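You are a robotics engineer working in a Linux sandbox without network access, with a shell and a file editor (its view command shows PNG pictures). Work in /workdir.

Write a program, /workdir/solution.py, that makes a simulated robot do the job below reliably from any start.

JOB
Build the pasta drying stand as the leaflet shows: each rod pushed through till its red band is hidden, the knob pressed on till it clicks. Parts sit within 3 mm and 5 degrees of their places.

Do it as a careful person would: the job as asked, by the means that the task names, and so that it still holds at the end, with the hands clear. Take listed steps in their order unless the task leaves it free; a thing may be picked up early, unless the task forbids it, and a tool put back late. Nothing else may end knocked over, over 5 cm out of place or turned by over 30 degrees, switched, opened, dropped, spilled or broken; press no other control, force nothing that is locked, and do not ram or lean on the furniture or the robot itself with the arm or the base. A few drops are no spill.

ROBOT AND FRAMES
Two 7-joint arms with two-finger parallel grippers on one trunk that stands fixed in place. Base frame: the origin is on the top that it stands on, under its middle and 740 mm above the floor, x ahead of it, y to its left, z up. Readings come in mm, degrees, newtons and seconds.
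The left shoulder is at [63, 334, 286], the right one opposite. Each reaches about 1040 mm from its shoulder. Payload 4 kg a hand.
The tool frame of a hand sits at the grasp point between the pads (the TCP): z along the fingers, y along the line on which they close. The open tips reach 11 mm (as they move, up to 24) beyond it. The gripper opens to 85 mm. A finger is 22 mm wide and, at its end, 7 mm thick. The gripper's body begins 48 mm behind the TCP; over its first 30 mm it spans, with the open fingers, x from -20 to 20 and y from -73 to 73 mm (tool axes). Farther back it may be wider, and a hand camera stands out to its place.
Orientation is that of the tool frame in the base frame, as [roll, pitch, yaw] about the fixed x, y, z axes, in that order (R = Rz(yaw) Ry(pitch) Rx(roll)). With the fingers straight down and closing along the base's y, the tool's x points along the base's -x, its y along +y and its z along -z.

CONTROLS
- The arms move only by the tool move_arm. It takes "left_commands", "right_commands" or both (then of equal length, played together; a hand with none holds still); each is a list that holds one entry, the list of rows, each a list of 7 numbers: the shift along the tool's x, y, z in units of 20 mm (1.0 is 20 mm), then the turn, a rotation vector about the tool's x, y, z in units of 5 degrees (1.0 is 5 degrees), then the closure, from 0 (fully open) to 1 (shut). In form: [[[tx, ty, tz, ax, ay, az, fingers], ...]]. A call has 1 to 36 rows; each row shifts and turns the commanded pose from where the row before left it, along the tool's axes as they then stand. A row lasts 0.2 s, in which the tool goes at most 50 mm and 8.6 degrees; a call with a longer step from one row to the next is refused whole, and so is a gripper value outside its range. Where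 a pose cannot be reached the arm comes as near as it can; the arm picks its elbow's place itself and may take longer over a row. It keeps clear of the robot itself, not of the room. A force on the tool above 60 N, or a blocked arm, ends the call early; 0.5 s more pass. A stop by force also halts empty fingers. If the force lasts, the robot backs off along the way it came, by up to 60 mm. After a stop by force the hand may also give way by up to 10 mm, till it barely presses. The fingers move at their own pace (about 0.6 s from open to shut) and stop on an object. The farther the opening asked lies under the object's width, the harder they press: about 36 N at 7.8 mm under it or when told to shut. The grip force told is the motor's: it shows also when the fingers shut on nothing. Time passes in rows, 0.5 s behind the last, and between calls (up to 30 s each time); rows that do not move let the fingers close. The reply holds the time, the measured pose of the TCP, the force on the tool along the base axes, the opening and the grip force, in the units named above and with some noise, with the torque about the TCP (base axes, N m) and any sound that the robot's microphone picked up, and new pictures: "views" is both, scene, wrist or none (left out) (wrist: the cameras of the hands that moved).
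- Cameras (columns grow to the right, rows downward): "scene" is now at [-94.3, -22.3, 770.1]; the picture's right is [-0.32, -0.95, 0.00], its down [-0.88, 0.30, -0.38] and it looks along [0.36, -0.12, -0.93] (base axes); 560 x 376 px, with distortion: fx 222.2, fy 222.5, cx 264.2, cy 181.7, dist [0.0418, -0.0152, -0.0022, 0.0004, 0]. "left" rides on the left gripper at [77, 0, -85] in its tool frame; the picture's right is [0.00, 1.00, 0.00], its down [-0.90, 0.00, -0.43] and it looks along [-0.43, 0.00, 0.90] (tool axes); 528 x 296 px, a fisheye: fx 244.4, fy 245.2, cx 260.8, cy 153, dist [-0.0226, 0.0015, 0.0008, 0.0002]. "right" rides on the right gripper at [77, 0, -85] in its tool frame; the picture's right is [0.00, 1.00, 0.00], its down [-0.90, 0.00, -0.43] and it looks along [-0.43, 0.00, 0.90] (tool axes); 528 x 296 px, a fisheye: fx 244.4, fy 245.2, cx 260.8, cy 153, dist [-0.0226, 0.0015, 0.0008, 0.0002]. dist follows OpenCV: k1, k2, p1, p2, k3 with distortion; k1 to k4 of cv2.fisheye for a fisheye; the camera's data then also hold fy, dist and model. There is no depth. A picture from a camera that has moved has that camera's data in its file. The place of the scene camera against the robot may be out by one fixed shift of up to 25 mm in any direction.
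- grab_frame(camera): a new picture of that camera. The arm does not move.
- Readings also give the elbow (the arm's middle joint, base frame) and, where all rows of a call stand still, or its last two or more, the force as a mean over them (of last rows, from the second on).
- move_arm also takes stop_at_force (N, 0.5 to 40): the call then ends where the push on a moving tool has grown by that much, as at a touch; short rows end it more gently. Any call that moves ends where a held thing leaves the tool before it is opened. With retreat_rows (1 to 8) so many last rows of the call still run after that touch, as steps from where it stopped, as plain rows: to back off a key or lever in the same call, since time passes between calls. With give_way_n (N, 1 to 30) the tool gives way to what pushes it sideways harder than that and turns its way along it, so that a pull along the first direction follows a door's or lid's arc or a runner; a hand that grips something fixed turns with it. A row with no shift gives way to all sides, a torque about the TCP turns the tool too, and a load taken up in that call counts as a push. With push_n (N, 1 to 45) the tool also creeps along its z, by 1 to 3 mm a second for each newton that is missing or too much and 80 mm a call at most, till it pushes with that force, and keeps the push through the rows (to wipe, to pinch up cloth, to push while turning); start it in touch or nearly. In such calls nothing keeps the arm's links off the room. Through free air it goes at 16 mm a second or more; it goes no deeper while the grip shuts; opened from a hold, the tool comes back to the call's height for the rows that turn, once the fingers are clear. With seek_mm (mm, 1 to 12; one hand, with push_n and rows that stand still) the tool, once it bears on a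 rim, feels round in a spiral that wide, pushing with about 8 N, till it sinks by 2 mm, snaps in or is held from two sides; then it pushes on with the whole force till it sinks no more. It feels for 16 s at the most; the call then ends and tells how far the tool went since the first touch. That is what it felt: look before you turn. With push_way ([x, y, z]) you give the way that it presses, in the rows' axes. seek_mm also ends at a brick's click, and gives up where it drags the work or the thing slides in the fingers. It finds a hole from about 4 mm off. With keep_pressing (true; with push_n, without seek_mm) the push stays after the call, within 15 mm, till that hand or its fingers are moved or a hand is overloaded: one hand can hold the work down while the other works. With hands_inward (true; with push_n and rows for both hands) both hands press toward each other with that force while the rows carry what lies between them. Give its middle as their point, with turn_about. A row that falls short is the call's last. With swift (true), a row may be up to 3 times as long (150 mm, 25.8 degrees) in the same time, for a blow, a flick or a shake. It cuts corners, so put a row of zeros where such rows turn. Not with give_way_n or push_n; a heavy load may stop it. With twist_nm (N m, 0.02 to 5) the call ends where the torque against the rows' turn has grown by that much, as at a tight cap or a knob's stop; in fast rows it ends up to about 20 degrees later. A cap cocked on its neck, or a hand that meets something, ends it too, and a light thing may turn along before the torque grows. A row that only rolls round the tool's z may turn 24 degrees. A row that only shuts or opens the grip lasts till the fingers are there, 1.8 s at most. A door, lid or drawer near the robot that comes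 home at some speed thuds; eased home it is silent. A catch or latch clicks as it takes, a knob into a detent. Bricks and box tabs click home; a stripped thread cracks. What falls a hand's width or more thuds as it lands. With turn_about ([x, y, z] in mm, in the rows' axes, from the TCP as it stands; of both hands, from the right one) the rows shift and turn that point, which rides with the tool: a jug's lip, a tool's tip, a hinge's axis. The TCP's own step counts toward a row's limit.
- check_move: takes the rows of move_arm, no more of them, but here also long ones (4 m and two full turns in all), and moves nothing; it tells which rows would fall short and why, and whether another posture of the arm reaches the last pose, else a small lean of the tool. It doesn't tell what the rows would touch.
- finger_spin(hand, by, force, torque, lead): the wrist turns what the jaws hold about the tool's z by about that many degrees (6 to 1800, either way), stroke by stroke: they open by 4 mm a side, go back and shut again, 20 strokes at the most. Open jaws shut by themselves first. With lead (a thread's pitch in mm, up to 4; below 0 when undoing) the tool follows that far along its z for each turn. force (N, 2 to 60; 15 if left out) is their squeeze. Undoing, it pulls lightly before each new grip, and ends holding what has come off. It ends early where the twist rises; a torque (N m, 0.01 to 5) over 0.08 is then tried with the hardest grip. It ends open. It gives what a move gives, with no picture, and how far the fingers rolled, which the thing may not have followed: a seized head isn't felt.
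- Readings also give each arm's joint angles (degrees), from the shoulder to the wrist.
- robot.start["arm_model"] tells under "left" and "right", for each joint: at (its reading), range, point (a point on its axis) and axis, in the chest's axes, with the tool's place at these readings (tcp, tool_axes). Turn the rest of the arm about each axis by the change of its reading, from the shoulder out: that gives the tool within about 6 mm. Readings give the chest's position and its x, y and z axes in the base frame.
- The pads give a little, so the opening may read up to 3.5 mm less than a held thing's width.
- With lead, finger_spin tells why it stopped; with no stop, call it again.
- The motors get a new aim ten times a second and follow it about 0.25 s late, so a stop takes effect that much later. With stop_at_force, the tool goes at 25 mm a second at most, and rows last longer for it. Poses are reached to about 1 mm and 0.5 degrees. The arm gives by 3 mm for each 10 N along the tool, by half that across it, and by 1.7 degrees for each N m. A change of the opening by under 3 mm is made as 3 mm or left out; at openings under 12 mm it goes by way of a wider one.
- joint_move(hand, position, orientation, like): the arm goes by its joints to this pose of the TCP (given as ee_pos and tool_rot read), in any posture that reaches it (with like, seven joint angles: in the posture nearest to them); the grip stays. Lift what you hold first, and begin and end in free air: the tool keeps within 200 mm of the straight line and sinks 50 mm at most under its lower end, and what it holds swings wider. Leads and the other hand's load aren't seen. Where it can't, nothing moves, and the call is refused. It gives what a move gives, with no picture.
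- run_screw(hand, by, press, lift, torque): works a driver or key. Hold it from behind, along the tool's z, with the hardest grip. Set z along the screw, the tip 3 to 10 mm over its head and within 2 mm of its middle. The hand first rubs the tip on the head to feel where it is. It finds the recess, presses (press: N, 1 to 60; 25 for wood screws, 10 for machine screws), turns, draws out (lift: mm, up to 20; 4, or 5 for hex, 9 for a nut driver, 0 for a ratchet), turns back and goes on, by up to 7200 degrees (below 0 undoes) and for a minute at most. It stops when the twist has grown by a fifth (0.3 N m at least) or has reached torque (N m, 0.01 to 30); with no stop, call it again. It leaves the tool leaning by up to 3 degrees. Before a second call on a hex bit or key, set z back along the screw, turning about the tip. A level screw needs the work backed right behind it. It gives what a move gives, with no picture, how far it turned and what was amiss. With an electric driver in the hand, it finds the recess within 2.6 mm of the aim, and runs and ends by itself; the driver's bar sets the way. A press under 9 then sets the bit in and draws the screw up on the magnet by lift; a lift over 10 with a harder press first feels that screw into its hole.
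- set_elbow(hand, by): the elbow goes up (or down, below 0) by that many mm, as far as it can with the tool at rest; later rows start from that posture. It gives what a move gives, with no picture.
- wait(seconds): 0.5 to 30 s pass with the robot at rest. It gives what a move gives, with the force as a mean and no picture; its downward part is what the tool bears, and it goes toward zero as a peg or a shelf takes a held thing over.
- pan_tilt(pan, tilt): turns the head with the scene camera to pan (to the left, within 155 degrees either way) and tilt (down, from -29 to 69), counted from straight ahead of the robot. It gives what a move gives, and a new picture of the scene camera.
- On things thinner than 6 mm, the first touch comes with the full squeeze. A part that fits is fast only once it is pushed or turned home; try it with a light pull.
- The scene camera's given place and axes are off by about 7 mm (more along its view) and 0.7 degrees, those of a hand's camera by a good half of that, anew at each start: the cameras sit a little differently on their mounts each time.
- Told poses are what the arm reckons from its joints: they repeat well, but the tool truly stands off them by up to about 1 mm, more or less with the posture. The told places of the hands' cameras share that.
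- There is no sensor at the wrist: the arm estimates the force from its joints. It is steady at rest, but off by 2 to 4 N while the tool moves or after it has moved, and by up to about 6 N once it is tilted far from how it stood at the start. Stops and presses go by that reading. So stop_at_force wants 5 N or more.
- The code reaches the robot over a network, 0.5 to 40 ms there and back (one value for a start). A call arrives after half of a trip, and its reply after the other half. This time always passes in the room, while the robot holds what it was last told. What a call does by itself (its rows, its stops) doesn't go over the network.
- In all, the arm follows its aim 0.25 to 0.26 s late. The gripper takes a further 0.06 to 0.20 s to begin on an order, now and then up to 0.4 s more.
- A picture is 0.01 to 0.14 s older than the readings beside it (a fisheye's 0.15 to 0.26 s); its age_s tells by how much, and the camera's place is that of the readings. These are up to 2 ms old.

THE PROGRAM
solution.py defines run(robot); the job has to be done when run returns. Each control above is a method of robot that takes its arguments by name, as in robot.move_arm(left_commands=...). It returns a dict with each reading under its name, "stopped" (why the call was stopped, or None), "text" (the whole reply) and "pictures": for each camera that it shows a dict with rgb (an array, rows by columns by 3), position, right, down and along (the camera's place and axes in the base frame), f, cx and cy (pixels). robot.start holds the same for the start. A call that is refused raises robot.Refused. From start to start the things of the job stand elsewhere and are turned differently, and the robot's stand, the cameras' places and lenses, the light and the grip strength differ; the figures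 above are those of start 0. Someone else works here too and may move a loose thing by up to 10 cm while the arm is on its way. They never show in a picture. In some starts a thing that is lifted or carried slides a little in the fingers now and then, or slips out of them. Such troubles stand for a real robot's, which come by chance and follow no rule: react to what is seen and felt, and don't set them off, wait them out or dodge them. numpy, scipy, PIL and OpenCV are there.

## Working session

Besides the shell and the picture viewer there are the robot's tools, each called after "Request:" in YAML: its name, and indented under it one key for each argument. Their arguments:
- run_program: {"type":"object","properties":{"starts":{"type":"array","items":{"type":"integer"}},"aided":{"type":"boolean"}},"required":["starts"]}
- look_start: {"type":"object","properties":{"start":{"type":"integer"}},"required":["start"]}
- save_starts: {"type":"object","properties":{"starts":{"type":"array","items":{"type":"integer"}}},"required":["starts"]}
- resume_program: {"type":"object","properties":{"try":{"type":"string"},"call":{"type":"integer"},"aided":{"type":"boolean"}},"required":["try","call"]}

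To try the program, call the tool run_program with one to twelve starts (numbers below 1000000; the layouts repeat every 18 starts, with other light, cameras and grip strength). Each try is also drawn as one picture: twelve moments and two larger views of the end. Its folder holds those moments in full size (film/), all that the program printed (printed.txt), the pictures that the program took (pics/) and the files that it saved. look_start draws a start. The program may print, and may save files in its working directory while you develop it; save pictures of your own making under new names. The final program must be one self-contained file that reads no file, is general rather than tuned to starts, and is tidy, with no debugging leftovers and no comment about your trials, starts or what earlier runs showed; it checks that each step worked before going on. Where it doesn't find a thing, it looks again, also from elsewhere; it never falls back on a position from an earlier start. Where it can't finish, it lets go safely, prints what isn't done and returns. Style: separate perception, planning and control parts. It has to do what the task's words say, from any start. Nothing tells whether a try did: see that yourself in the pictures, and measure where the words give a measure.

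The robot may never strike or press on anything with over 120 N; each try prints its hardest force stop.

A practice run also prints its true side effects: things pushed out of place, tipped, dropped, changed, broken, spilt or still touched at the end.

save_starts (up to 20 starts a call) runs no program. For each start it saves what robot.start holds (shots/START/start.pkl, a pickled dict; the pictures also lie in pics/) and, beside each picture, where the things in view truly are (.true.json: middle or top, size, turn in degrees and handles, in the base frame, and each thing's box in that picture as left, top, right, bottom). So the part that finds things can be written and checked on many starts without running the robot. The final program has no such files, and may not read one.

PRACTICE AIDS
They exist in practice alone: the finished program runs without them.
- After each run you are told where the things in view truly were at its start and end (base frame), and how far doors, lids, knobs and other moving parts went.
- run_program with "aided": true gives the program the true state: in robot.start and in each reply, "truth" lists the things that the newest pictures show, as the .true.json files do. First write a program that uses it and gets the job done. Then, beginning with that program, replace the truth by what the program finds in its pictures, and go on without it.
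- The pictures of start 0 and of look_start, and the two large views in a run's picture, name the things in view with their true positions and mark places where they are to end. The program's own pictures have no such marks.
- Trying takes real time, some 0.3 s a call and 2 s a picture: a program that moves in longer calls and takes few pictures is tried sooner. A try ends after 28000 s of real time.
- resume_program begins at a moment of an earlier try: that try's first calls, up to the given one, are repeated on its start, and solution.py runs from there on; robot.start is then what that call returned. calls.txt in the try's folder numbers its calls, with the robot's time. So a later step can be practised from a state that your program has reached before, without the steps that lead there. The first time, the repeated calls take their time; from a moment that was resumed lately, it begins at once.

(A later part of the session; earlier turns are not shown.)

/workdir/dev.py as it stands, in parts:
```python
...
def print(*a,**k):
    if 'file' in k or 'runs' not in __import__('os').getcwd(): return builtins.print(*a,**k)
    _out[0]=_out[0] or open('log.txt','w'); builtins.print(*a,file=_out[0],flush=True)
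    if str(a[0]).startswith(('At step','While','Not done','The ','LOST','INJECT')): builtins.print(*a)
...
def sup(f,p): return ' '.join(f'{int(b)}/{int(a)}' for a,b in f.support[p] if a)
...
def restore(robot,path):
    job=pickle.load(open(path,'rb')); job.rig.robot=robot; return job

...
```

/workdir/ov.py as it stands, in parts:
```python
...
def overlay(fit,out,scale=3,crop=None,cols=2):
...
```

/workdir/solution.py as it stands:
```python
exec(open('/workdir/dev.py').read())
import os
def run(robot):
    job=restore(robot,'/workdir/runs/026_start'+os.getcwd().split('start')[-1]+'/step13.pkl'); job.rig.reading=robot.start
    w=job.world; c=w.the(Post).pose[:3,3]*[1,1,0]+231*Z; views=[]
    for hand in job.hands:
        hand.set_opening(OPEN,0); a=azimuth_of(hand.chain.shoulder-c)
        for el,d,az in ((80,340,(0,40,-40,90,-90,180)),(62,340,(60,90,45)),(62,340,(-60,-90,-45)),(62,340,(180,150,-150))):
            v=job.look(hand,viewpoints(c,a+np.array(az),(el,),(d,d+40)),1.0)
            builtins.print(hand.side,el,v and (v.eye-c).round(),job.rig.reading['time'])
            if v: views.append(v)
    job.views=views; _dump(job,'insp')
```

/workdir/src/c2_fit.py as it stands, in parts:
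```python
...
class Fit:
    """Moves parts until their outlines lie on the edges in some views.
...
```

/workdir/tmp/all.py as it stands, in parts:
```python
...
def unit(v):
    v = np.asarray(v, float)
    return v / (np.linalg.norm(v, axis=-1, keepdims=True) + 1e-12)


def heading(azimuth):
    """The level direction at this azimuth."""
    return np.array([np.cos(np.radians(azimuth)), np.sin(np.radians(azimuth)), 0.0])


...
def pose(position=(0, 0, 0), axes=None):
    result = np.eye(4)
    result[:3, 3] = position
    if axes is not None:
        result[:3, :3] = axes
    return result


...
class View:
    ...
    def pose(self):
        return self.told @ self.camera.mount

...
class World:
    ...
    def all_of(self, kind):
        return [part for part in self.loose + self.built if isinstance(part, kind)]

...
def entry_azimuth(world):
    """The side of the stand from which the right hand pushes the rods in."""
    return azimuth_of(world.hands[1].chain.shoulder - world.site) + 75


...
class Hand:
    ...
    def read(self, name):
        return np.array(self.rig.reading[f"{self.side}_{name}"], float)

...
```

```bash
cd /workdir && cat > t14.py <<'EOF'
exec(open('ov.py').read())
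job=restore(None,'runs/029_start110/insp.pkl'); w=job.world
vs=[job.views[i] for i in (0,3,4,5)]
rods=[copy.copy(r) for r in w.all_of(Rod)]
fit=Fit({r:[3,3,.3,.4,.4,1.5] for r in rods},vs,5.,among=[*rods,w.the(Post),w.the(Knob)])
overlay(fit,'tmp/m.png',2,(100,0,430,296),2)
for r in rods: print(sup(fit,r))
EOF
python3 t14.py
```

```text
161/190 49/49 0/6
173/221 42/42 0/10
233/270 55/56 0/14
239/274 49/49 0/11
259/285 55/56 0/8
258/278 56/56 0/9
256/280 49/50 0/5
247/280 45/45 0/5
265/298 50/56 0/20
```

View /workdir/tmp/m.png

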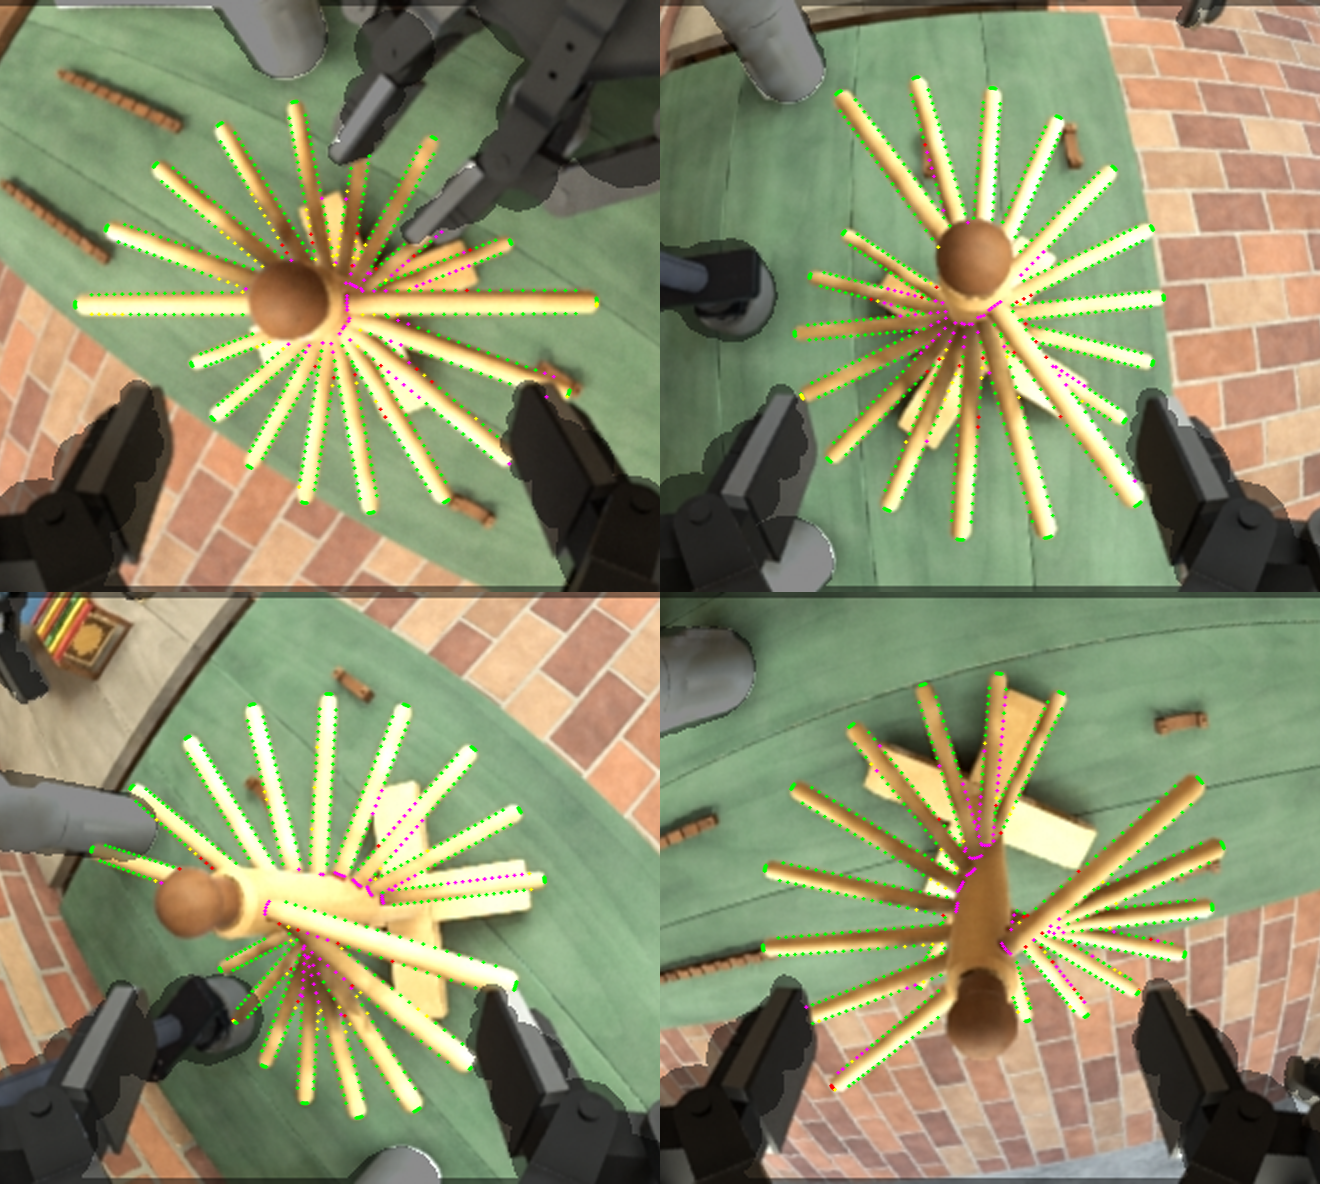

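```bash
cd /workdir && cat >> src/c2_fit.py <<'EOF'


def rod_offsets(rods):
    """How far each rod of the stand sits along its z from the line where they all cross."""
    centres = np.array([rod.centre for rod in rods])
    along = np.array([unit(rod.pose[:3, 2] * [1, 1, 0]) for rod in rods])
    across = np.cross(Z, along)
    crossing = np.linalg.lstsq(across, (across * centres).sum(1), rcond=1e-3)[0]
    return ((centres - crossing) * along).sum(1)
EOF
cat > t14.py <<'EOF'
exec(open('ov.py').read())
TR={'029_start110':[2.2,-0.3,2.0,3.2,0,1.4,0.2,2.0,0.9],'028_start120':[-1.4,-1.9,-1.0,1.3,-2.8,0,1.0,0,0.8],'030_start115':[0,-2.2,0,0.3,2.8,0.9,0,1.0,0.9]}
for d,tr in TR.items():
    job=restore(None,f'runs/{d}/insp.pkl'); w=job.world; print(d,'\n          ',np.array(tr))
    for ids in ([0],[1],[2],[3],[4],[5],[6],[0,3],[1,4],[3,4,5],range(7)):
        rods=[copy.copy(r) for r in w.all_of(Rod)]
        fit=Fit({r:[3,3,.3,.4,.4,1.5] for r in rods},[job.views[i] for i in ids],6.,among=[*rods,w.the(Post),w.the(Knob)])
        s=np.array([np.sign(r.pose[:3,2]@heading(entry_azimuth(w)+180-20*(8-i))) for i,r in enumerate(rods)])
        print(f'{str(list(ids))[:10]:10}',(rod_offsets(rods)*s).round(1),[int(fit.support[r][TIP,1]) for r in rods])
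EOF
python3 t14.py
```

```text
029_start110 
           [ 2.2 -0.3  2.   3.2  0.   1.4  0.2  2.   0.9]
[0]        [ 1.5 -0.2  0.8  2.  -0.3  1.2  0.4  2.5  2.5] [14, 7, 14, 7, 14, 9, 7, 14, 14]
[1]        [2.2 0.4 1.3 3.1 0.  1.6 0.3 1.8 1.6] [14, 7, 11, 14, 10, 14, 14, 7, 7]
[2]        [ 1.5 -0.4  0.4  2.3 -0.5  0.9  1.   1.7  3. ] [14, 7, 7, 14, 14, 7, 14, 7, 14]
[3]        [ 2.  -0.3  1.1  3.2 -0.4  0.7  0.   1.3  0.9] [14, 14, 14, 14, 14, 14, 14, 14, 14]
[4]        [ 1.7  0.1  1.   2.6 -0.4  0.9 -0.1  1.6  1.2] [7, 14, 14, 14, 14, 14, 14, 10, 14]
[5]        [ 1.6 -0.5  1.3  3.   0.1  1.4  0.6  2.4  2.1] [14, 7, 14, 14, 13, 13, 14, 7, 13]
[6]        [ 1.6 -0.3  0.8  2.7 -0.3  0.9  0.1  1.4  1.2] [14, 14, 14, 14, 14, 14, 14, 14, 14]
[0, 3]     [ 1.9 -0.2  1.2  2.7 -0.2  1.1  0.2  1.7  1.4] [28, 21, 28, 21, 28, 28, 21, 28, 28]
[1, 4]     [ 1.9  0.2  1.   2.7 -0.4  1.  -0.   1.8  1.4] [21, 21, 25, 28, 24, 28, 28, 17, 27]
[3, 4, 5]  [ 1.9 -0.1  1.2  2.8 -0.3  1.1  0.3  1.9  1.4] [35, 35, 41, 42, 41, 42, 42, 30, 39]
[0, 1, 2,  [ 1.9 -0.   1.2  2.8 -0.3  1.2  0.4  1.9  1.6] [91, 70, 85, 91, 93, 98, 91, 72, 92]
028_start120 
           [-1.4 -1.9 -1.   1.3 -2.8  0.   1.   0.   0.8]
[0]        [-0.7 -1.8 -0.3  1.1 -2.5  0.2  0.4  0.3  1. ] [14, 14, 14, 14, 14, 14, 0, 14, 14]
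[1]        [-1.  -2.2 -0.7  1.1 -2.9  0.4  0.5  0.4  1. ] [14, 7, 14, 14, 14, 14, 14, 7, 14]
[2]        [-1.  -0.4 -0.5  0.7 -3.2 -0.   0.9  0.5  1.1] [14, 0, 7, 14, 14, 14, 14, 7, 14]
[3]        [-1.5 -2.8 -0.8  1.  -3.2  0.2 -0.1 -0.1  0. ] [14, 14, 14, 14, 14, 14, 14, 14, 14]
[4]        [-1.6 -2.8 -1.6 -0.3 -3.8 -1.  -0.6 -0.5  0.2] [7, 14, 14, 14, 14, 14, 14, 14, 12]
[5]        [-1.4 -2.4 -0.9  0.9 -3.3  0.1  0.7  0.5  0.8] [11, 7, 14, 14, 14, 14, 14, 7, 14]
[6]        [-1.2 -2.6 -0.7  0.9 -3.2 -0.2 -0.1  0.   0.3] [14, 14, 14, 14, 14, 14, 14, 14, 14]
[0, 3]     [-1.2 -2.6 -1.   0.9 -3.   0.4  0.   0.1  0.3] [28, 28, 28, 28, 28, 28, 14, 28, 28]
[1, 4]     [-1.4 -2.5 -1.1  0.5 -3.3 -0.1  0.4  0.2  0.8] [21, 21, 28, 28, 28, 28, 28, 21, 26]
[3, 4, 5]  [-1.5 -2.4 -0.8  0.7 -3.4 -0.2  0.2 -0.   0.5] [31, 35, 42, 42, 42, 42, 42, 35, 40]
[0, 1, 2,  [-1.3 -2.4 -0.9  0.7 -3.3 -0.1  0.4  0.2  0.7] [87, 70, 91, 98, 98, 98, 84, 77, 97]
030_start115 
           [ 0.  -2.2  0.   0.3  2.8  0.9  0.   1.   0.9]
[0]        [ 0.2 -1.5  0.6  1.   1.9  0.8 -0.6  1.7  0.6] [14, 14, 14, 14, 7, 14, 7, 14, 14]
[1]        [-0.2 -1.7  0.4  0.8 -1.4  0.4 -0.5  1.2  0.2] [14, 7, 14, 14, 0, 14, 14, 7, 14]
[2]        [ 0.4 -1.2  0.4  0.4  2.2  0.3 -0.3 -0.4  0.7] [14, 7, 7, 14, 14, 14, 13, 0, 7]
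[3]        [-0.5 -1.8  0.4  0.6  2.1  0.1 -1.   0.7 -0.3] [14, 14, 14, 7, 14, 14, 14, 14, 14]
[4]        [ 0.1 -1.6  0.2  0.5  2.1 -0.2 -0.9  0.9 -0. ] [7, 14, 14, 14, 14, 14, 14, 14, 7]
[5]        [ 0.  -1.4  0.5  1.1  2.7  0.6 -0.1  1.3  0.3] [12, 7, 10, 14, 14, 14, 14, 7, 14]
[6]        [ 0.4 -1.3  0.6  0.6  2.1 -0.2 -0.9  0.7 -0. ] [14, 7, 14, 14, 13, 14, 14, 7, 7]
[0, 3]     [-0.1 -1.6  0.6  0.8  2.5  0.5 -0.9  1.   0.1] [28, 28, 28, 21, 27, 28, 21, 28, 28]
[1, 4]     [-0.2 -1.8  0.1  0.5  2.1  0.1 -0.8  1.   0.2] [21, 21, 28, 28, 21, 28, 28, 21, 21]
[3, 4, 5]  [-0.  -1.6  0.4  0.6  2.1  0.  -0.9  0.8 -0.1] [33, 35, 38, 35, 42, 42, 41, 35, 35]
[0, 1, 2,  [ 0.  -1.5  0.5  0.7  2.3  0.2 -0.8  1.   0.2] [90, 70, 87, 91, 89, 98, 89, 63, 77]
```

```bash
cd /workdir && ls && wc -l src/*.py && cat mk.py && cat ed.py
```

```text
__pycache__
c1.py
cn.py
data.py
dev.py
ed.py
fake.py
lib0.py
m1.py
m2.py
meas.py
mk.py
mont.py
ov.py
pics
pk.py
runs
shots
sm.py
solution.py
src
src_v1
src_v2
start0
t1.py
t10.py
t11.py
t12.py
t13.py
t14.py
t2.py
t3.py
t4.py
t5.py
t6.py
t7.py
t8.py
t9.py
tmp
tr.py
tr2.py
v1.py
   117 src/a_head.py
   216 src/b_parts.py
   101 src/c1_view.py
   249 src/c2_fit.py
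   306 src/c3_find.py
   101 src/d_kin.py
   197 src/e_space.py
   473 src/f_plan.py
   197 src/g_hand.py
   642 src/h_job.py
  2599 total
"""python3 mk.py final|dev : writes solution.py"""
import sys,glob,re,ast
src=''.join(open(f).read() for f in sorted(glob.glob('/workdir/src/*.py')))
out=[l for l in src.split('\n') if not re.match(r'\s*(debug(_\w+)?\(|self\.views = )',l) and not l.endswith('# dev')]
text=re.sub(r'\n{4,}','\n\n\n','\n'.join(out))
text=re.sub(r'([^\n])\n\n(# =====)',r'\1\n\n\n\2',text).replace('"""\n\n\nimport','"""\nimport')
ast.parse(text); assert 'debug' not in text
open('/workdir/tmp/final.py','w').write(text)
if sys.argv[1]=='final': open('/workdir/solution.py','w').write(text)
elif sys.argv[1]=='dev':
    import time
    # frozen copy, so that the sources may be edited while a batch runs
    d=open('/workdir/dev.py').read().replace("''.join(open(f).read() for f in sorted(glob.glob('/workdir/src/*.py')))",repr(src)).replace("open('/workdir/tmp/all.py','w').write(_src)","")
    open('/workdir/solution.py','w').write(d); open('/workdir/tmp/all.py','w').write(src)
print(len(text.split('\n')),'lines; long:',[i+1 for i,l in enumerate(text.split('\n')) if len(l)>112])
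def sub(f,a,b,n=1):
    s=open(f).read(); assert s.count(a)>=1,(f,a); open(f,'w').write(s.replace(a,b) if n==0 else s.replace(a,b,n))
def cut(f,a,b,new):
    s=open(f).read(); i=s.index(a); j=s.index(b,i) if b else len(s); open(f,'w').write(s[:i]+new+s[j:])
A='src/a_head.py'; B='src/b_parts.py'; V='src/c1_view.py'; F='src/c2_fit.py'; D='src/c3_find.py'
K='src/d_kin.py'; S='src/e_space.py'; H='src/g_hand.py'; P='src/f_plan.py'; J='src/h_job.py'
```

```bash
cd /workdir && cat src/h_job.py
```

```text
# =============================================================================
# Control: moving and looking
# =============================================================================

KIT = {LowerBar: 1, UpperBar: 1, Post: 1, Rod: 9, Knob: 1}


class Observer:
    """Moves the hands through free air and keeps track of the parts."""

    def __init__(self, robot):
        self.rig = Rig(robot)
        self.hands = self.left, self.right = self.rig.hands
        self.world = World(self.hands)

    def route(self, hand, tools):
        """The hand's space, and its route to the first tool pose or None."""
        space = self.world.space(hand)
        posture = space.posture_for(tools, hand.joints)
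        return space, None if posture is None else space.path(hand.joints, posture)

    def try_to_go(self, hand, *tools, rest=0):
        """Takes a hand through free air to the first pose, ready to slide through the others."""
        other = self.rig.other(hand)
        goal = self.world.space(hand, alone=True).posture_for(tools, hand.joints)
        if goal is None:
            return False
        stops = [goal, *(hand.chain.follow(goal, tool) for tool in tools[1:])]
        needed = np.vstack([arm_spheres(hand.chain, q, OPEN) for q in stops if q is not None])
        if not other.busy and sphere_gap(other.spheres(), needed) < 25:
            self.park(other, needed)
        space, route = self.route(hand, tools)
        if not other.busy and (route is None or len(route) > 3):
            self.park(other, np.vstack([needed, hand.spheres()]))
            space, route = self.route(hand, tools)
        if route:
            hand.travel(space, route, tools, rest)
        return bool(route)

    def go(self, hand, *tools, rest=0):
        if not self.try_to_go(hand, *tools, rest=rest):
            raise Trouble(f"the {hand.side} arm has no free path to {tools[0][:3, 3].round()}")

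    def park(self, hand, needed):
        """Takes an empty hand aside, clear of these spheres, which the other arm needs."""
        space = self.world.space(hand)
        options = [(tool, q) for tool in parking_poses(hand)
                   if (q := space.posture_for([tool], hand.joints)) is not None and space.gap(q)[0] > 30]
        options.sort(key=lambda option: -min(sphere_gap(arm_spheres(hand.chain, option[1], OPEN), needed), 45))
        for tool, q in options[:3]:
            if np.linalg.norm(hand.pose[:3, 3] - tool[:3, 3]) < 40:
                return
            if route := space.path(hand.joints, q):
                hand.travel(space, route, [tool])
                return

    def look(self, hand, tools, keenness=2.0):
        """A picture from the handiest of these tool poses, or None if none can be reached."""
        for tool in rank_viewpoints(self.world, hand, tools, keenness):
            if self.try_to_go(hand, tool, rest=2):
                return hand.picture()
        return None

    def look_from_two_sides(self, hand, point, elevations, distances):
        """Pictures of a point, about a right angle apart, by the hand that helps this one."""
        views, azimuths = [], azimuth_of(hand.pose[:3, 2]) + np.arange(-120, 121, 15)
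        for _ in range(2):
            view = self.look(self.rig.other(hand), viewpoints(point, azimuths, elevations, distances), 1.0)
            if view is None:
                break
            views.append(view)
            debug(" view", view.eye - point)
            azimuths = azimuths[np.abs(np.abs(wrap(azimuths - azimuth_of(view.eye - point))) - 90) < 40]
        if not views:
            raise Trouble(f"the other hand cannot get a look at the {hand.part.name}")
        return views

    def overview(self):
        """Pictures of the whole table."""
        views = []
        for hand, places in zip(self.hands, SURVEY):
            hand.set_opening(OPEN, 0)
            views += [self.look(hand, viewpoints_like(*place), 150.0) for place in places]
        return [view for view in views if view]

    def closer_views(self):
        """Yields pairs of nearer pictures, strip by strip of the table."""
        for y in (-150, -420, 120, -690, 390):
            hand = self.left if y > 0 else self.right
            views = [self.look(hand, viewpoints_like((x + 90, y + aside, 330), (x, y, 0), azimuth), 60.0)
                     for x, aside, azimuth in ((110, 60, 180), (370, -60, 0))]
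            yield [view for view in views if view]

    def missing(self):
        return [kind for kind, count in KIT.items() if len(self.world.all_of(kind)) < count]

    def note_loose_parts(self, views):
        world = self.world
        wanted = {kind: count - sum(type(part) is kind for part in world.built) for kind, count in KIT.items()}
        found = find_parts(views, world.ground, [kind for kind in KIT if wanted[kind]])
        found.sort(key=lambda part: -part.rating)
        world.loose = [part for kind in KIT for part in [p for p in found if type(p) is kind][:wanted[kind]]]
        debug("found", [(p.name[:5], *p.centre.round().astype(int).tolist(), round(float(p.rating), 2)) for p in world.loose])

    def find_loose_parts(self, views):
        """Notes the parts in these views, and adds more views while some are missing."""
        self.note_loose_parts(views)
        closer = self.closer_views()
        while self.missing() and (more := next(closer, None)) is not None:
            views += more
            self.note_loose_parts(views)

    def survey(self):
        """The first look: at the table, the cameras' mounts and the parts."""
        world, views = self.world, self.overview()
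        calibrate(views)
        ground = Ground(views)
        ground.find_fixtures(views, [])
        world.ground = ground
        self.find_loose_parts(views)
        ground.find_fixtures(views, world.loose)

    def search(self):
        """Looks for all parts anew."""
        world = self.world
        if len(world.built) == 1:
            world.loose.append(world.built.pop())
        views = self.overview()
        if world.built:
            self.measure_feet(best_views(views, world.site, 4), 10.0)
        self.find_loose_parts(views)

    def measure_feet(self, views, reach):
        """Measures where the crossed foot bars are; the rest of the stand is taken to follow."""
        world = self.world
        feet = Feet(world.the(LowerBar).pose)
        fit = Fit({feet: FLAT}, views, reach, among=world.built[2:])
        debug("feet", d6(inverse(world.the(LowerBar).pose) @ feet.pose), sup(fit, feet))
        if fit.share(feet) > 0.4:
            world.move_stand(world.the(LowerBar), feet.pose)


# =============================================================================
# Control: taking and setting down
# =============================================================================

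class Handler(Observer):
    """Takes loose parts and sets them down."""

    def check_place(self, part, view):
        """Measures a loose part anew, where it is thought to lie."""
        seen = copy.copy(part)
        fit = Fit({seen: resting_slack(part) * [1, 1, 0.25, 0.3, 0.3, 1]}, [view], 9.0)
        debug("check", part.name, seen.centre - part.centre, sup(fit, seen))
        if not recognised(fit, seen):
            raise Trouble(f"the {part.name} is not where it was")
        part.pose = seen.pose

    def take(self, hand, grip):
        """Picks a part up."""
        part = grip.part
        debug("take", part.name, hand.side, part.centre.round(), grip.cost, grip.opening, self.rig.reading["time"])
        self.world.tried.append(grip.tool)
        hand.set_opening(OPEN, 0)
        self.go(hand, *picking(grip.tool), rest=2)
        self.check_place(part, hand.picture())
        tool = hand.origin = grip.tool
        hand.set_opening(grip.opening, 0)
        hand.slide(backed(tool, 14 + part.width), speed=80, rest=1)
        if not hand.feel_to(tool, 7):
            hand.slide(backed(tool, HOVER))
            raise Trouble(f"the fingers met something at the {part.name}")
        hand.squeeze(part)
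        if not hand.holds(part):
            debug("  opening", hand.opening)
            hand.set_opening(grip.opening)
            hand.slide(backed(tool, HOVER))
            raise Trouble(f"the fingers missed the {part.name}")
        part.pose, part.carrier, hand.part = grip.hold, hand.side, part
        if hand.slide(shifted(tool, 12 * Z), speed=40) or hand.slide(*picking(tool)[2:], speed=100, rest=2):
            raise Trouble(f"the {part.name} did not come along")
        self.check_hold(hand)

    def check_hold(self, hand):
        """Measures how a part lies in the hand that carries it.  Returns the picture."""
        part, view = hand.part, hand.picture()
        if not hand.holds(part):
            raise Trouble(f"the {part.name} has slipped out of the fingers")
        rated = []
        for reach in (6.0, 14.0):
            seen = copy.copy(part)
            fit = Fit({seen: np.multiply(held_slack(part), reach / 6)}, [view], reach)
            debug(" hold", d6(seen.pose @ inverse(part.pose)), sup(fit, seen), hand.opening)
            self.views = [view]
            rated.append((fit.share(seen) + fit.share(seen, *marks_of(seen)) - 0.02 * reach, seen))
            if rated[-1][0] > 0.8:
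                break
        rating, seen = max(rated, key=lambda item: item[0])
        if rating < 0.25:
            raise Trouble(f"the {part.name} has slipped in the fingers")
        part.pose = seen.pose
        return view

    def let_go(self, hand, opening, retreat=60.0):
        part, tool = hand.part, hand.pose
        hand.set_opening(opening, 3)
        if part:
            part.pose, part.carrier = tool @ part.pose, None
        hand.part, hand.steadying = None, False
        hand.slide(backed(hand.aim, retreat), speed=100, rest=2)

    def lower_onto_table(self, hand, tool, opening):
        if hand.feel_to(shifted(tool, 6 * Z), 7):
            hand.slide(shifted(tool, -1 * Z), speed=12, stop_at_force=7)
        if hand.pose[2, 3] - tool[2, 3] > 7:
            hand.slide(shifted(tool, LIFT * Z), speed=80)
            raise Trouble(f"something lies where the {hand.part.name} is to go")
        self.let_go(hand, opening, HOVER)

    def set_down(self, hand, grip, place):
        """Lays the carried part on the table and measures where it lies."""
        part = hand.part
        self.go(hand, *placing(place @ inverse(part.pose)), rest=2)
        self.check_hold(hand)
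        tool = place @ inverse(part.pose)
        self.lower_onto_table(hand, tool, fingers_fit(self.world, hand, grip, tool, [part]) or min(grip.openings))
        part.pose = place
        self.check_place(part, hand.picture())

    def put_aside(self, part):
        plan = plan_aside(self.world, part)
        if plan is None:
            raise Trouble(f"there is no way to move the {part.name}")
        debug("aside", part.name, apply(plan[2], part.middle))
        self.take(*plan[:2])
        self.set_down(*plan)

    def put_back(self, hand):
        """Returns the carried part to where it was taken."""
        self.go(hand, *placing(hand.origin))
        hand.slide(shifted(hand.origin, 30 * Z), speed=25, stop_at_force=7)
        hand.slide(hand.origin, speed=20, stop_at_force=7)
        self.let_go(hand, hand.part.width + 12, HOVER)

    def note_losses(self):
        for hand in self.hands:
            hand.play([], 3 if hand.part else 0)
            if hand.part and not hand.holds(hand.part):
                debug("LOST", hand.part.name, hand.pose[:3, 3])
                self.world.loose.remove(hand.part)
                hand.part = None

    def free_hands(self):
        """Lets go of everything, carefully."""
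        for _ in range(3):
            self.note_losses()
            try:
                for hand in self.hands:
                    if hand.part:
                        self.put_back(hand)
            except Trouble as trouble:
                print(f"While putting a part back: {trouble}.")
        if self.left.steadying:
            self.release_post()

    def release_post(self):
        self.let_go(self.left, HOLD_OPENING, 55)
        self.world.settle_stand()

    def pick_for_stand(self, kind):
        """Takes a part of this kind, after moving it if it lies badly.  Returns the plan."""
        world = self.world
        parts = world.loose_ones(kind)
        plan = plan_assembly(world, parts)
        if plan is None:
            self.put_aside(parts[len(world.tried) % len(parts)])
            plan = plan_assembly(world, parts)
        if plan is None:
            raise Trouble(f"no hand can take the {kind.name} to the stand")
        self.take(*plan[:2])
        return plan


# =============================================================================
# Control: the steps of the job
# =============================================================================

class Builder(Handler):
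    """Each step takes the stand further, or raises Trouble."""

    def __init__(self, robot):
        super().__init__(robot)
        self.clicked = False    # whether the knob has clicked home
        self.faults = []        # what is left undone

    def clear_site(self):
        world = self.world
        for part in world.loose:
            if isinstance(part, (Rod, Knob)) and gap_to_site(world, part) < keep_off(part) - 8:
                self.put_aside(part)
        for knob in world.all_of(Knob):
            if not handy(world, knob, knob.pose) and (plan := plan_aside(world, knob)):
                self.take(*plan[:2])
                self.set_down(*plan)

    def lay_lower_bar(self):
        world = self.world
        bar = world.the(LowerBar)
        if world.site is None:
            world.site = choose_site(world)
            debug("site", world.site)
        self.clear_site()
        if not lower_bar_places(world, bar):
            self.put_aside(world.the(UpperBar))
        if not any(far < 12 and turn < 6 for far, turn in
                   (separation(bar.pose, place) for place in lower_bar_places(world, bar))):
            self.set_down(*self.pick_for_stand(LowerBar))
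        world.add(bar)

    def lay_upper_bar(self):
        world = self.world
        lower, bar = world.the(LowerBar), world.the(UpperBar)
        hand, _, place = self.pick_for_stand(UpperBar)
        on_lower = inverse(lower.pose) @ place

        def measure():
            """The tool pose that has the bar in its place."""
            fit = Fit({bar: GRIPPED, lower: FLAT}, [hand.picture()], 6.0)
            debug(" upper", d6(inverse(lower.pose @ on_lower) @ hand.pose @ bar.pose), sup(fit, bar), sup(fit, lower))
            if not recognised(fit, bar) or fit.share(lower) < 0.3:
                raise Trouble("the foot bars are not where they were")
            return lower.pose @ on_lower @ inverse(bar.pose)

        self.go(hand, *placing(place @ inverse(bar.pose)), rest=2)
        for _ in range(3):
            for height in (24, 19):
                tool = measure()
                hand.slide(shifted(tool, height * Z), speed=40, rest=2)
            hand.slide(shifted(tool, -Z), speed=10, stop_at_force=8, rest=2)
            try:
                far, turn = separation(measure() @ bar.pose, hand.pose @ bar.pose)
            except Trouble:
                far = turn = np.inf
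            if far < 3 and turn < 3:
                self.let_go(hand, 70, 70)
                bar.pose = lower.pose @ on_lower
                world.add(bar)
                return
            hand.slide(shifted(hand.aim, 50 * Z), speed=40, rest=2)
        raise Trouble("the upper foot bar does not go into its notch")

    def line_up(self, hand, views, slack, seat, height):
        """Holds the carried part at this height over its seat.  Returns the tool pose at the seat.

        slack names the parts to be measured, and seat() gives the pose that the part is to take.
        """
        part = hand.part
        for reach in (8.0, 3.0):
            before = part.pose
            fit = Fit({part: held_slack(part), **slack}, views, reach, among=[part, *self.world.built[2:]])
            debug(" line", d6(part.pose @ inverse(before)), d6(inverse(seat()) @ hand.pose @ part.pose), [sup(fit, p) for p in fit.parts])
            if min(fit.share(each) for each in fit.parts) < 0.25:
                raise Trouble(f"the {part.name} and its place cannot be made out")
            tool = seat() @ inverse(part.pose)
            hand.slide(shifted(tool, height * Z), speed=40, rest=2)
            if reach > 3:
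                views = [*views, self.rig.other(hand).picture()]
        self.views = views
        return tool

    def raise_post(self):
        world = self.world
        lower, upper, post = world.the(LowerBar), world.the(UpperBar), world.the(Post)
        hand, _, place = self.pick_for_stand(Post)
        on_upper = inverse(upper.pose) @ place
        self.go(hand, *placing(place @ inverse(post.pose)), rest=2)
        for _ in range(3):
            views = [self.check_hold(hand),
                     *self.look_from_two_sides(hand, place[:3, 3] + 45 * Z, (35, 45), (200, 230))]
            tool = self.line_up(hand, views, {lower: FLAT, upper: FLAT}, lambda: upper.pose @ on_upper,
                                Post.TENON + 5)
            hand.slide(shifted(tool, -3 * Z), speed=10, stop_at_force=12, rest=2)
            debug(" seated", hand.pose[2, 3] - tool[2, 3], hand.force)
            if hand.pose[2, 3] - tool[2, 3] < 3.5:
                self.let_go(hand, 62, 70)
                post.pose = upper.pose @ on_upper
                world.add(post)
                world.settle_stand()
                self.measure_post([hand.picture(), self.rig.other(hand).picture()], [3, 3, 0.5, 0.3, 0.3, 4], 5.0)
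                return
            hand.slide(shifted(tool, LIFT * Z), speed=30, rest=2)
        raise Trouble("the post does not go into its mortise")

    def measure_post(self, views, slack, reach):
        """Measures the post of the stand; the other parts are taken to follow it."""
        world = self.world
        post = world.the(Post)
        seen = copy.copy(post)
        fit = Fit({seen: slack}, views, reach, among=world.built[3:])
        debug(" post", seen.centre - post.centre, d6(seen.pose @ inverse(post.pose))[3:], sup(fit, seen))
        if fit.share(seen, RIM) < 0.35 or fit.share(seen, HOLLOW) < 0.35:
            raise Trouble("the post does not stand where it should")
        world.move_stand(post, seen.pose)

    def turn_stand(self, hole, turn):
        """The left hand takes the post above a hole, turns the stand and keeps hold of it."""
        world, hand = self.world, self.left
        post = world.the(Post)
        path = choose_hold(world, hand, hole, turn)
        debug("steady", turn, path[1][:3, 3], azimuth_of(-path[3][:3, 2]), path[3][2, 2])
        hand.set_opening(HOLD_OPENING, 0)
        self.go(hand, *path, rest=2)
        hold = inverse(path[1]) @ post.pose
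        self.measure_post([hand.picture()], [4, 4, 0.5, 0.2, 0.2, 5], 7.0)
        tool = post.pose @ inverse(hold)
        hand.slide(backed(tool, 25), speed=80)
        if not hand.feel_to(tool, 6):
            hand.slide(backed(tool, 55))
            raise Trouble("the fingers met something at the post")
        hand.squeeze(post)
        hand.steadying = True
        if not hand.holds(post):
            raise Trouble("the fingers missed the post")
        hold, turn = inverse(hand.pose) @ post.pose, np.clip(turn_needed(world, hole), turn - 6, turn + 6)
        drift = np.clip((world.site - post.centre) * [0.5, 0.5, 0], -1, 1)
        stopped = hand.play([shifted(turned(tool, share * turn * Z, post.centre), share * drift)
                             for share in np.linspace(0, 1, 2 + int(abs(turn) / 2.5))[1:]], rest=2)
        world.move_stand(post, hand.pose @ hold)
        if stopped:
            raise Trouble("the stand does not turn")
        self.measure_post([hand.picture()], [2, 2, 1, 0.5, 0.5, 4], 4.0)

    def steady_post(self, hole):
        """Turns the stand, in stages, till this hole faces the right hand, and holds it there."""
        for _ in range(5):
            self.turn_stand(hole, np.clip(turn_needed(self.world, hole), -32, 32))
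            if abs(turn_needed(self.world, hole)) < 7:
                return
            self.release_post()
        raise Trouble("the stand does not turn")

    def rod_pose(self, hole, distance, rise=0.0):
        """The tool pose that has the carried rod so far out of its place in the hole."""
        seat = self.world.the(Post).pose @ hole
        outward = entry_side(seat, entry_azimuth(self.world))
        return threaded(seat[:3, 3] + distance * outward + rise * Z, outward, self.right.part.pose)

    def measure_rod(self, views, reach):
        """Measures the carried rod together with the post."""
        world, rod = self.world, self.right.part
        post = world.the(Post)
        seen, before = copy.copy(post), rod.pose
        fit = Fit({seen: [1.5, 1.5, 1, 0.4, 0.4, 1], rod: held_slack(rod)}, views, reach,
                  among=[seen, rod, *world.built[3:]])
        debug(" rod", d6(rod.pose @ inverse(before)), sup(fit, rod), "|", sup(fit, seen))
        world.move_stand(post, seen.pose)
        return fit.share(rod) > 0.45

    def thread_rod(self, hole):
        """Brings the carried rod's tip through the hole."""
        hand, rod = self.right, self.right.part
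        for attempt in range(3):
            if attempt:
                hand.slide(self.rod_pose(hole, 215, 42), speed=100, rest=2)
            views = [self.check_hold(hand), self.left.picture()]
            try_pivots(rod, views[1:], np.arange(-24, 24.1, 0.75))
            seen = self.measure_rod(views, 5.0)
            for distance in (200, 177):
                if seen:
                    hand.slide(self.rod_pose(hole, distance), speed=60, rest=2)
                    views.append(self.left.picture())
                    seen = self.measure_rod(views, 3.0)
            self.views = views
            if not seen:
                continue
            hand.slide(self.rod_pose(hole, 174), speed=20)
            if not (hand.slide(self.rod_pose(hole, 158), speed=8, stop_at_force=6)
                    or hand.slide(self.rod_pose(hole, 90), speed=25, stop_at_force=9, rest=2)):
                self.world.the(Post).filled += 1
                if self.measure_rod([hand.picture(), self.left.picture()], 4.0):
                    return
                self.world.the(Post).filled -= 1
            hand.slide(self.rod_pose(hole, 200), speed=25)
        raise Trouble("the rod does not go into its hole")

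    def hide_band(self, seat, outward, home):
        """Pushes the rod till its band peeps out of the far side, and draws it back by as much.

        home is the tool pose that is thought to centre the rod; returns the true one.
        """
        hand = self.right
        for _ in range(3):
            for overshoot in (6, 13, 20):
                hand.feel_to(shifted(home, -overshoot * outward), 12, rest=2)
                red = band_showing(self.left.picture(), seat, -outward)
                debug(" peep", red, (hand.pose[:3, 3] - home[:3, 3]) @ outward, hand.force)
                if red is None or red > 3:
                    break
            if red and red > 3:
                home = shifted(home, ((hand.pose[:3, 3] - home[:3, 3]) @ outward + red - Rod.SLIVER) * outward)
            hand.settle_at(home, outward)
            red = band_showing(self.left.picture(), seat, -outward)
            debug(" sliver", red)
            if red is None or 0.35 < red < 2.1:
                break
        return home

    def centre_rod(self, hole):
        """Pushes the rod on till its band is hidden, and lets go of it."""
        world, hand, rod = self.world, self.right, self.right.part
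        seat = world.the(Post).pose @ hole
        outward, home = entry_side(seat, entry_azimuth(world)), self.rod_pose(hole, 0)
        world.add(rod)
        for attempt in range(3):
            if attempt:
                hand.slide(backed(home, 25), speed=80)
                hand.feel_to(home, 6)
                hand.squeeze(rod)
            home = self.hide_band(seat[:3, 3], outward, home)
            self.let_go(hand, 30, 80)
            red = band_showing(self.left.picture(), seat[:3, 3], -outward)
            debug(" band", red)
            if red is None or red < 2.7:
                return
        self.faults.append(f"the band of rod {len(world.built) - 3} still shows")

    def add_rod(self):
        world = self.world
        hole = Post.holes[len(world.built) - 3]
        self.clear_site()
        self.steady_post(hole)
        if plan_assembly(world, world.loose_ones(Rod)) is None:
            self.release_post()
        self.pick_for_stand(Rod)
        self.go(self.right, *(self.rod_pose(hole, *place) for place in ((215, 42), (200, 0), (-8, 0), (0, 80))),
                rest=2)
        if not self.left.steadying:
            self.steady_post(hole)
        self.thread_rod(hole)
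        self.centre_rod(hole)
        self.release_post()

    def press(self, hand, tool):
        """Presses down from this tool pose, a little more each time.  Returns whether it clicked."""
        clicks, idle = self.rig.clicks, hand.force[2]
        for depth in range(2, 26, 2):
            stopped = hand.slide(shifted(tool, -depth * Z), speed=8, stop_at_force=30, rest=2)
            debug("  press", depth, hand.force[2] - idle, hand.pose[2, 3] - tool[2, 3])
            if self.rig.clicks > clicks or stopped or hand.force[2] - idle > 38:
                break
            if tool[2, 3] - hand.pose[2, 3] > 9:
                break
        hand.slide(shifted(hand.aim, (hand.pose[2, 3] - hand.aim[2, 3]) * Z), speed=25, rest=1)
        return self.rig.clicks > clicks

    def fit_knob(self):
        world = self.world
        post, knob = world.the(Post), world.the(Knob)
        hand, _, place = self.pick_for_stand(Knob)

        def seat():
            return frame(apply(post.pose, KNOB_ON_POST[:3, 3]), Z, (hand.pose @ knob.pose)[:3, 0])

        self.go(hand, *placing(place @ inverse(knob.pose)), rest=2)
        for _ in range(3):
            hand.slide(shifted(seat() @ inverse(knob.pose), 34 * Z), speed=40, rest=2)
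            views = [self.check_hold(hand),
                     *self.look_from_two_sides(hand, place[:3, 3] - 5 * Z, (15, 28), (170, 200))]
            tool = self.line_up(hand, views, {post: [3, 3, 1, 0.2, 0.2, 0.5]}, seat, Post.PIN + 5)
            hand.slide(shifted(tool, 6 * Z), speed=8, stop_at_force=8, rest=2)
            debug(" on pin", hand.pose[2, 3] - tool[2, 3], hand.force)
            if hand.pose[2, 3] - tool[2, 3] < 9.5:
                self.clicked = self.press(hand, hand.aim)
                self.let_go(hand, 60, 70)
                world.add(knob)
                world.settle_stand()
                return
        hand.slide(shifted(hand.aim, 40 * Z), speed=40)
        raise Trouble("the knob does not go onto its pin")

    def click_knob(self):
        """Presses on the knob's top with shut fingers; in a grip it may slide before it clicks."""
        top = self.world.the(Knob).centre + (Knob.RADIUS + finger_reach(0)) * Z
        for hand, turn in itertools.product(self.hands, (0, 90, -90, 180)):
            tool = frame(top, -Z, heading(azimuth_of(top - hand.chain.shoulder) + turn))
            if self.try_to_go(hand, shifted(tool, 45 * Z), tool):
                hand.set_opening(0, 4)
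                hand.slide(shifted(tool, 12 * Z), speed=60)
                hand.slide(shifted(tool, -2 * Z), speed=8, stop_at_force=6)
                self.clicked = self.press(hand, hand.aim)
                hand.slide(shifted(tool, 45 * Z), speed=60)
                break
        if not self.clicked:
            raise Trouble("the knob does not click")

    def build(self):
        """Does the steps in their order.  After a trouble it lets go, looks again and goes on."""
        world = self.world
        steps = [self.lay_lower_bar, self.lay_upper_bar, self.raise_post, *[self.add_rod] * len(Post.holes),
                 self.fit_knob, self.click_knob]
        attempts, informed = collections.Counter(), False
        while not self.clicked and attempts[len(world.built)] < 8:
            attempts[len(world.built)] += 1
            try:
                if not informed:
                    self.survey() if world.site is None else self.search()
                    informed = True
                count = len(world.built)
                steps[count]()
                debug_step(self)
                world.tried = world.tried if len(world.built) == count else []
            except Trouble as trouble:
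                print(f"At step {len(world.built) + 1}: {trouble}.")
                debug_trouble(self)
                informed = False
                self.free_hands()

    def finish(self):
        """Takes the hands away and tells what isn't done."""
        world = self.world
        self.free_hands()
        for hand in self.hands:
            with contextlib.suppress(Trouble):
                self.park(hand, spheres_along(world.capsules()))
        for kind, count in KIT.items():
            lacking = count - sum(type(part) is kind for part in world.built)
            if lacking:
                self.faults.append(f"{kind.name}: {lacking} of {count} not fitted")
        if not self.clicked:
            self.faults.append("the knob has not clicked")
        print("Not done: " + "; ".join(self.faults) + "." if self.faults else "The stand is built.")


def run(robot):
    builder = Builder(robot)
    try:
        builder.build()
    except robot.Refused as refusal:
        print(f"The robot refused a move: {refusal}")
    builder.finish()
```

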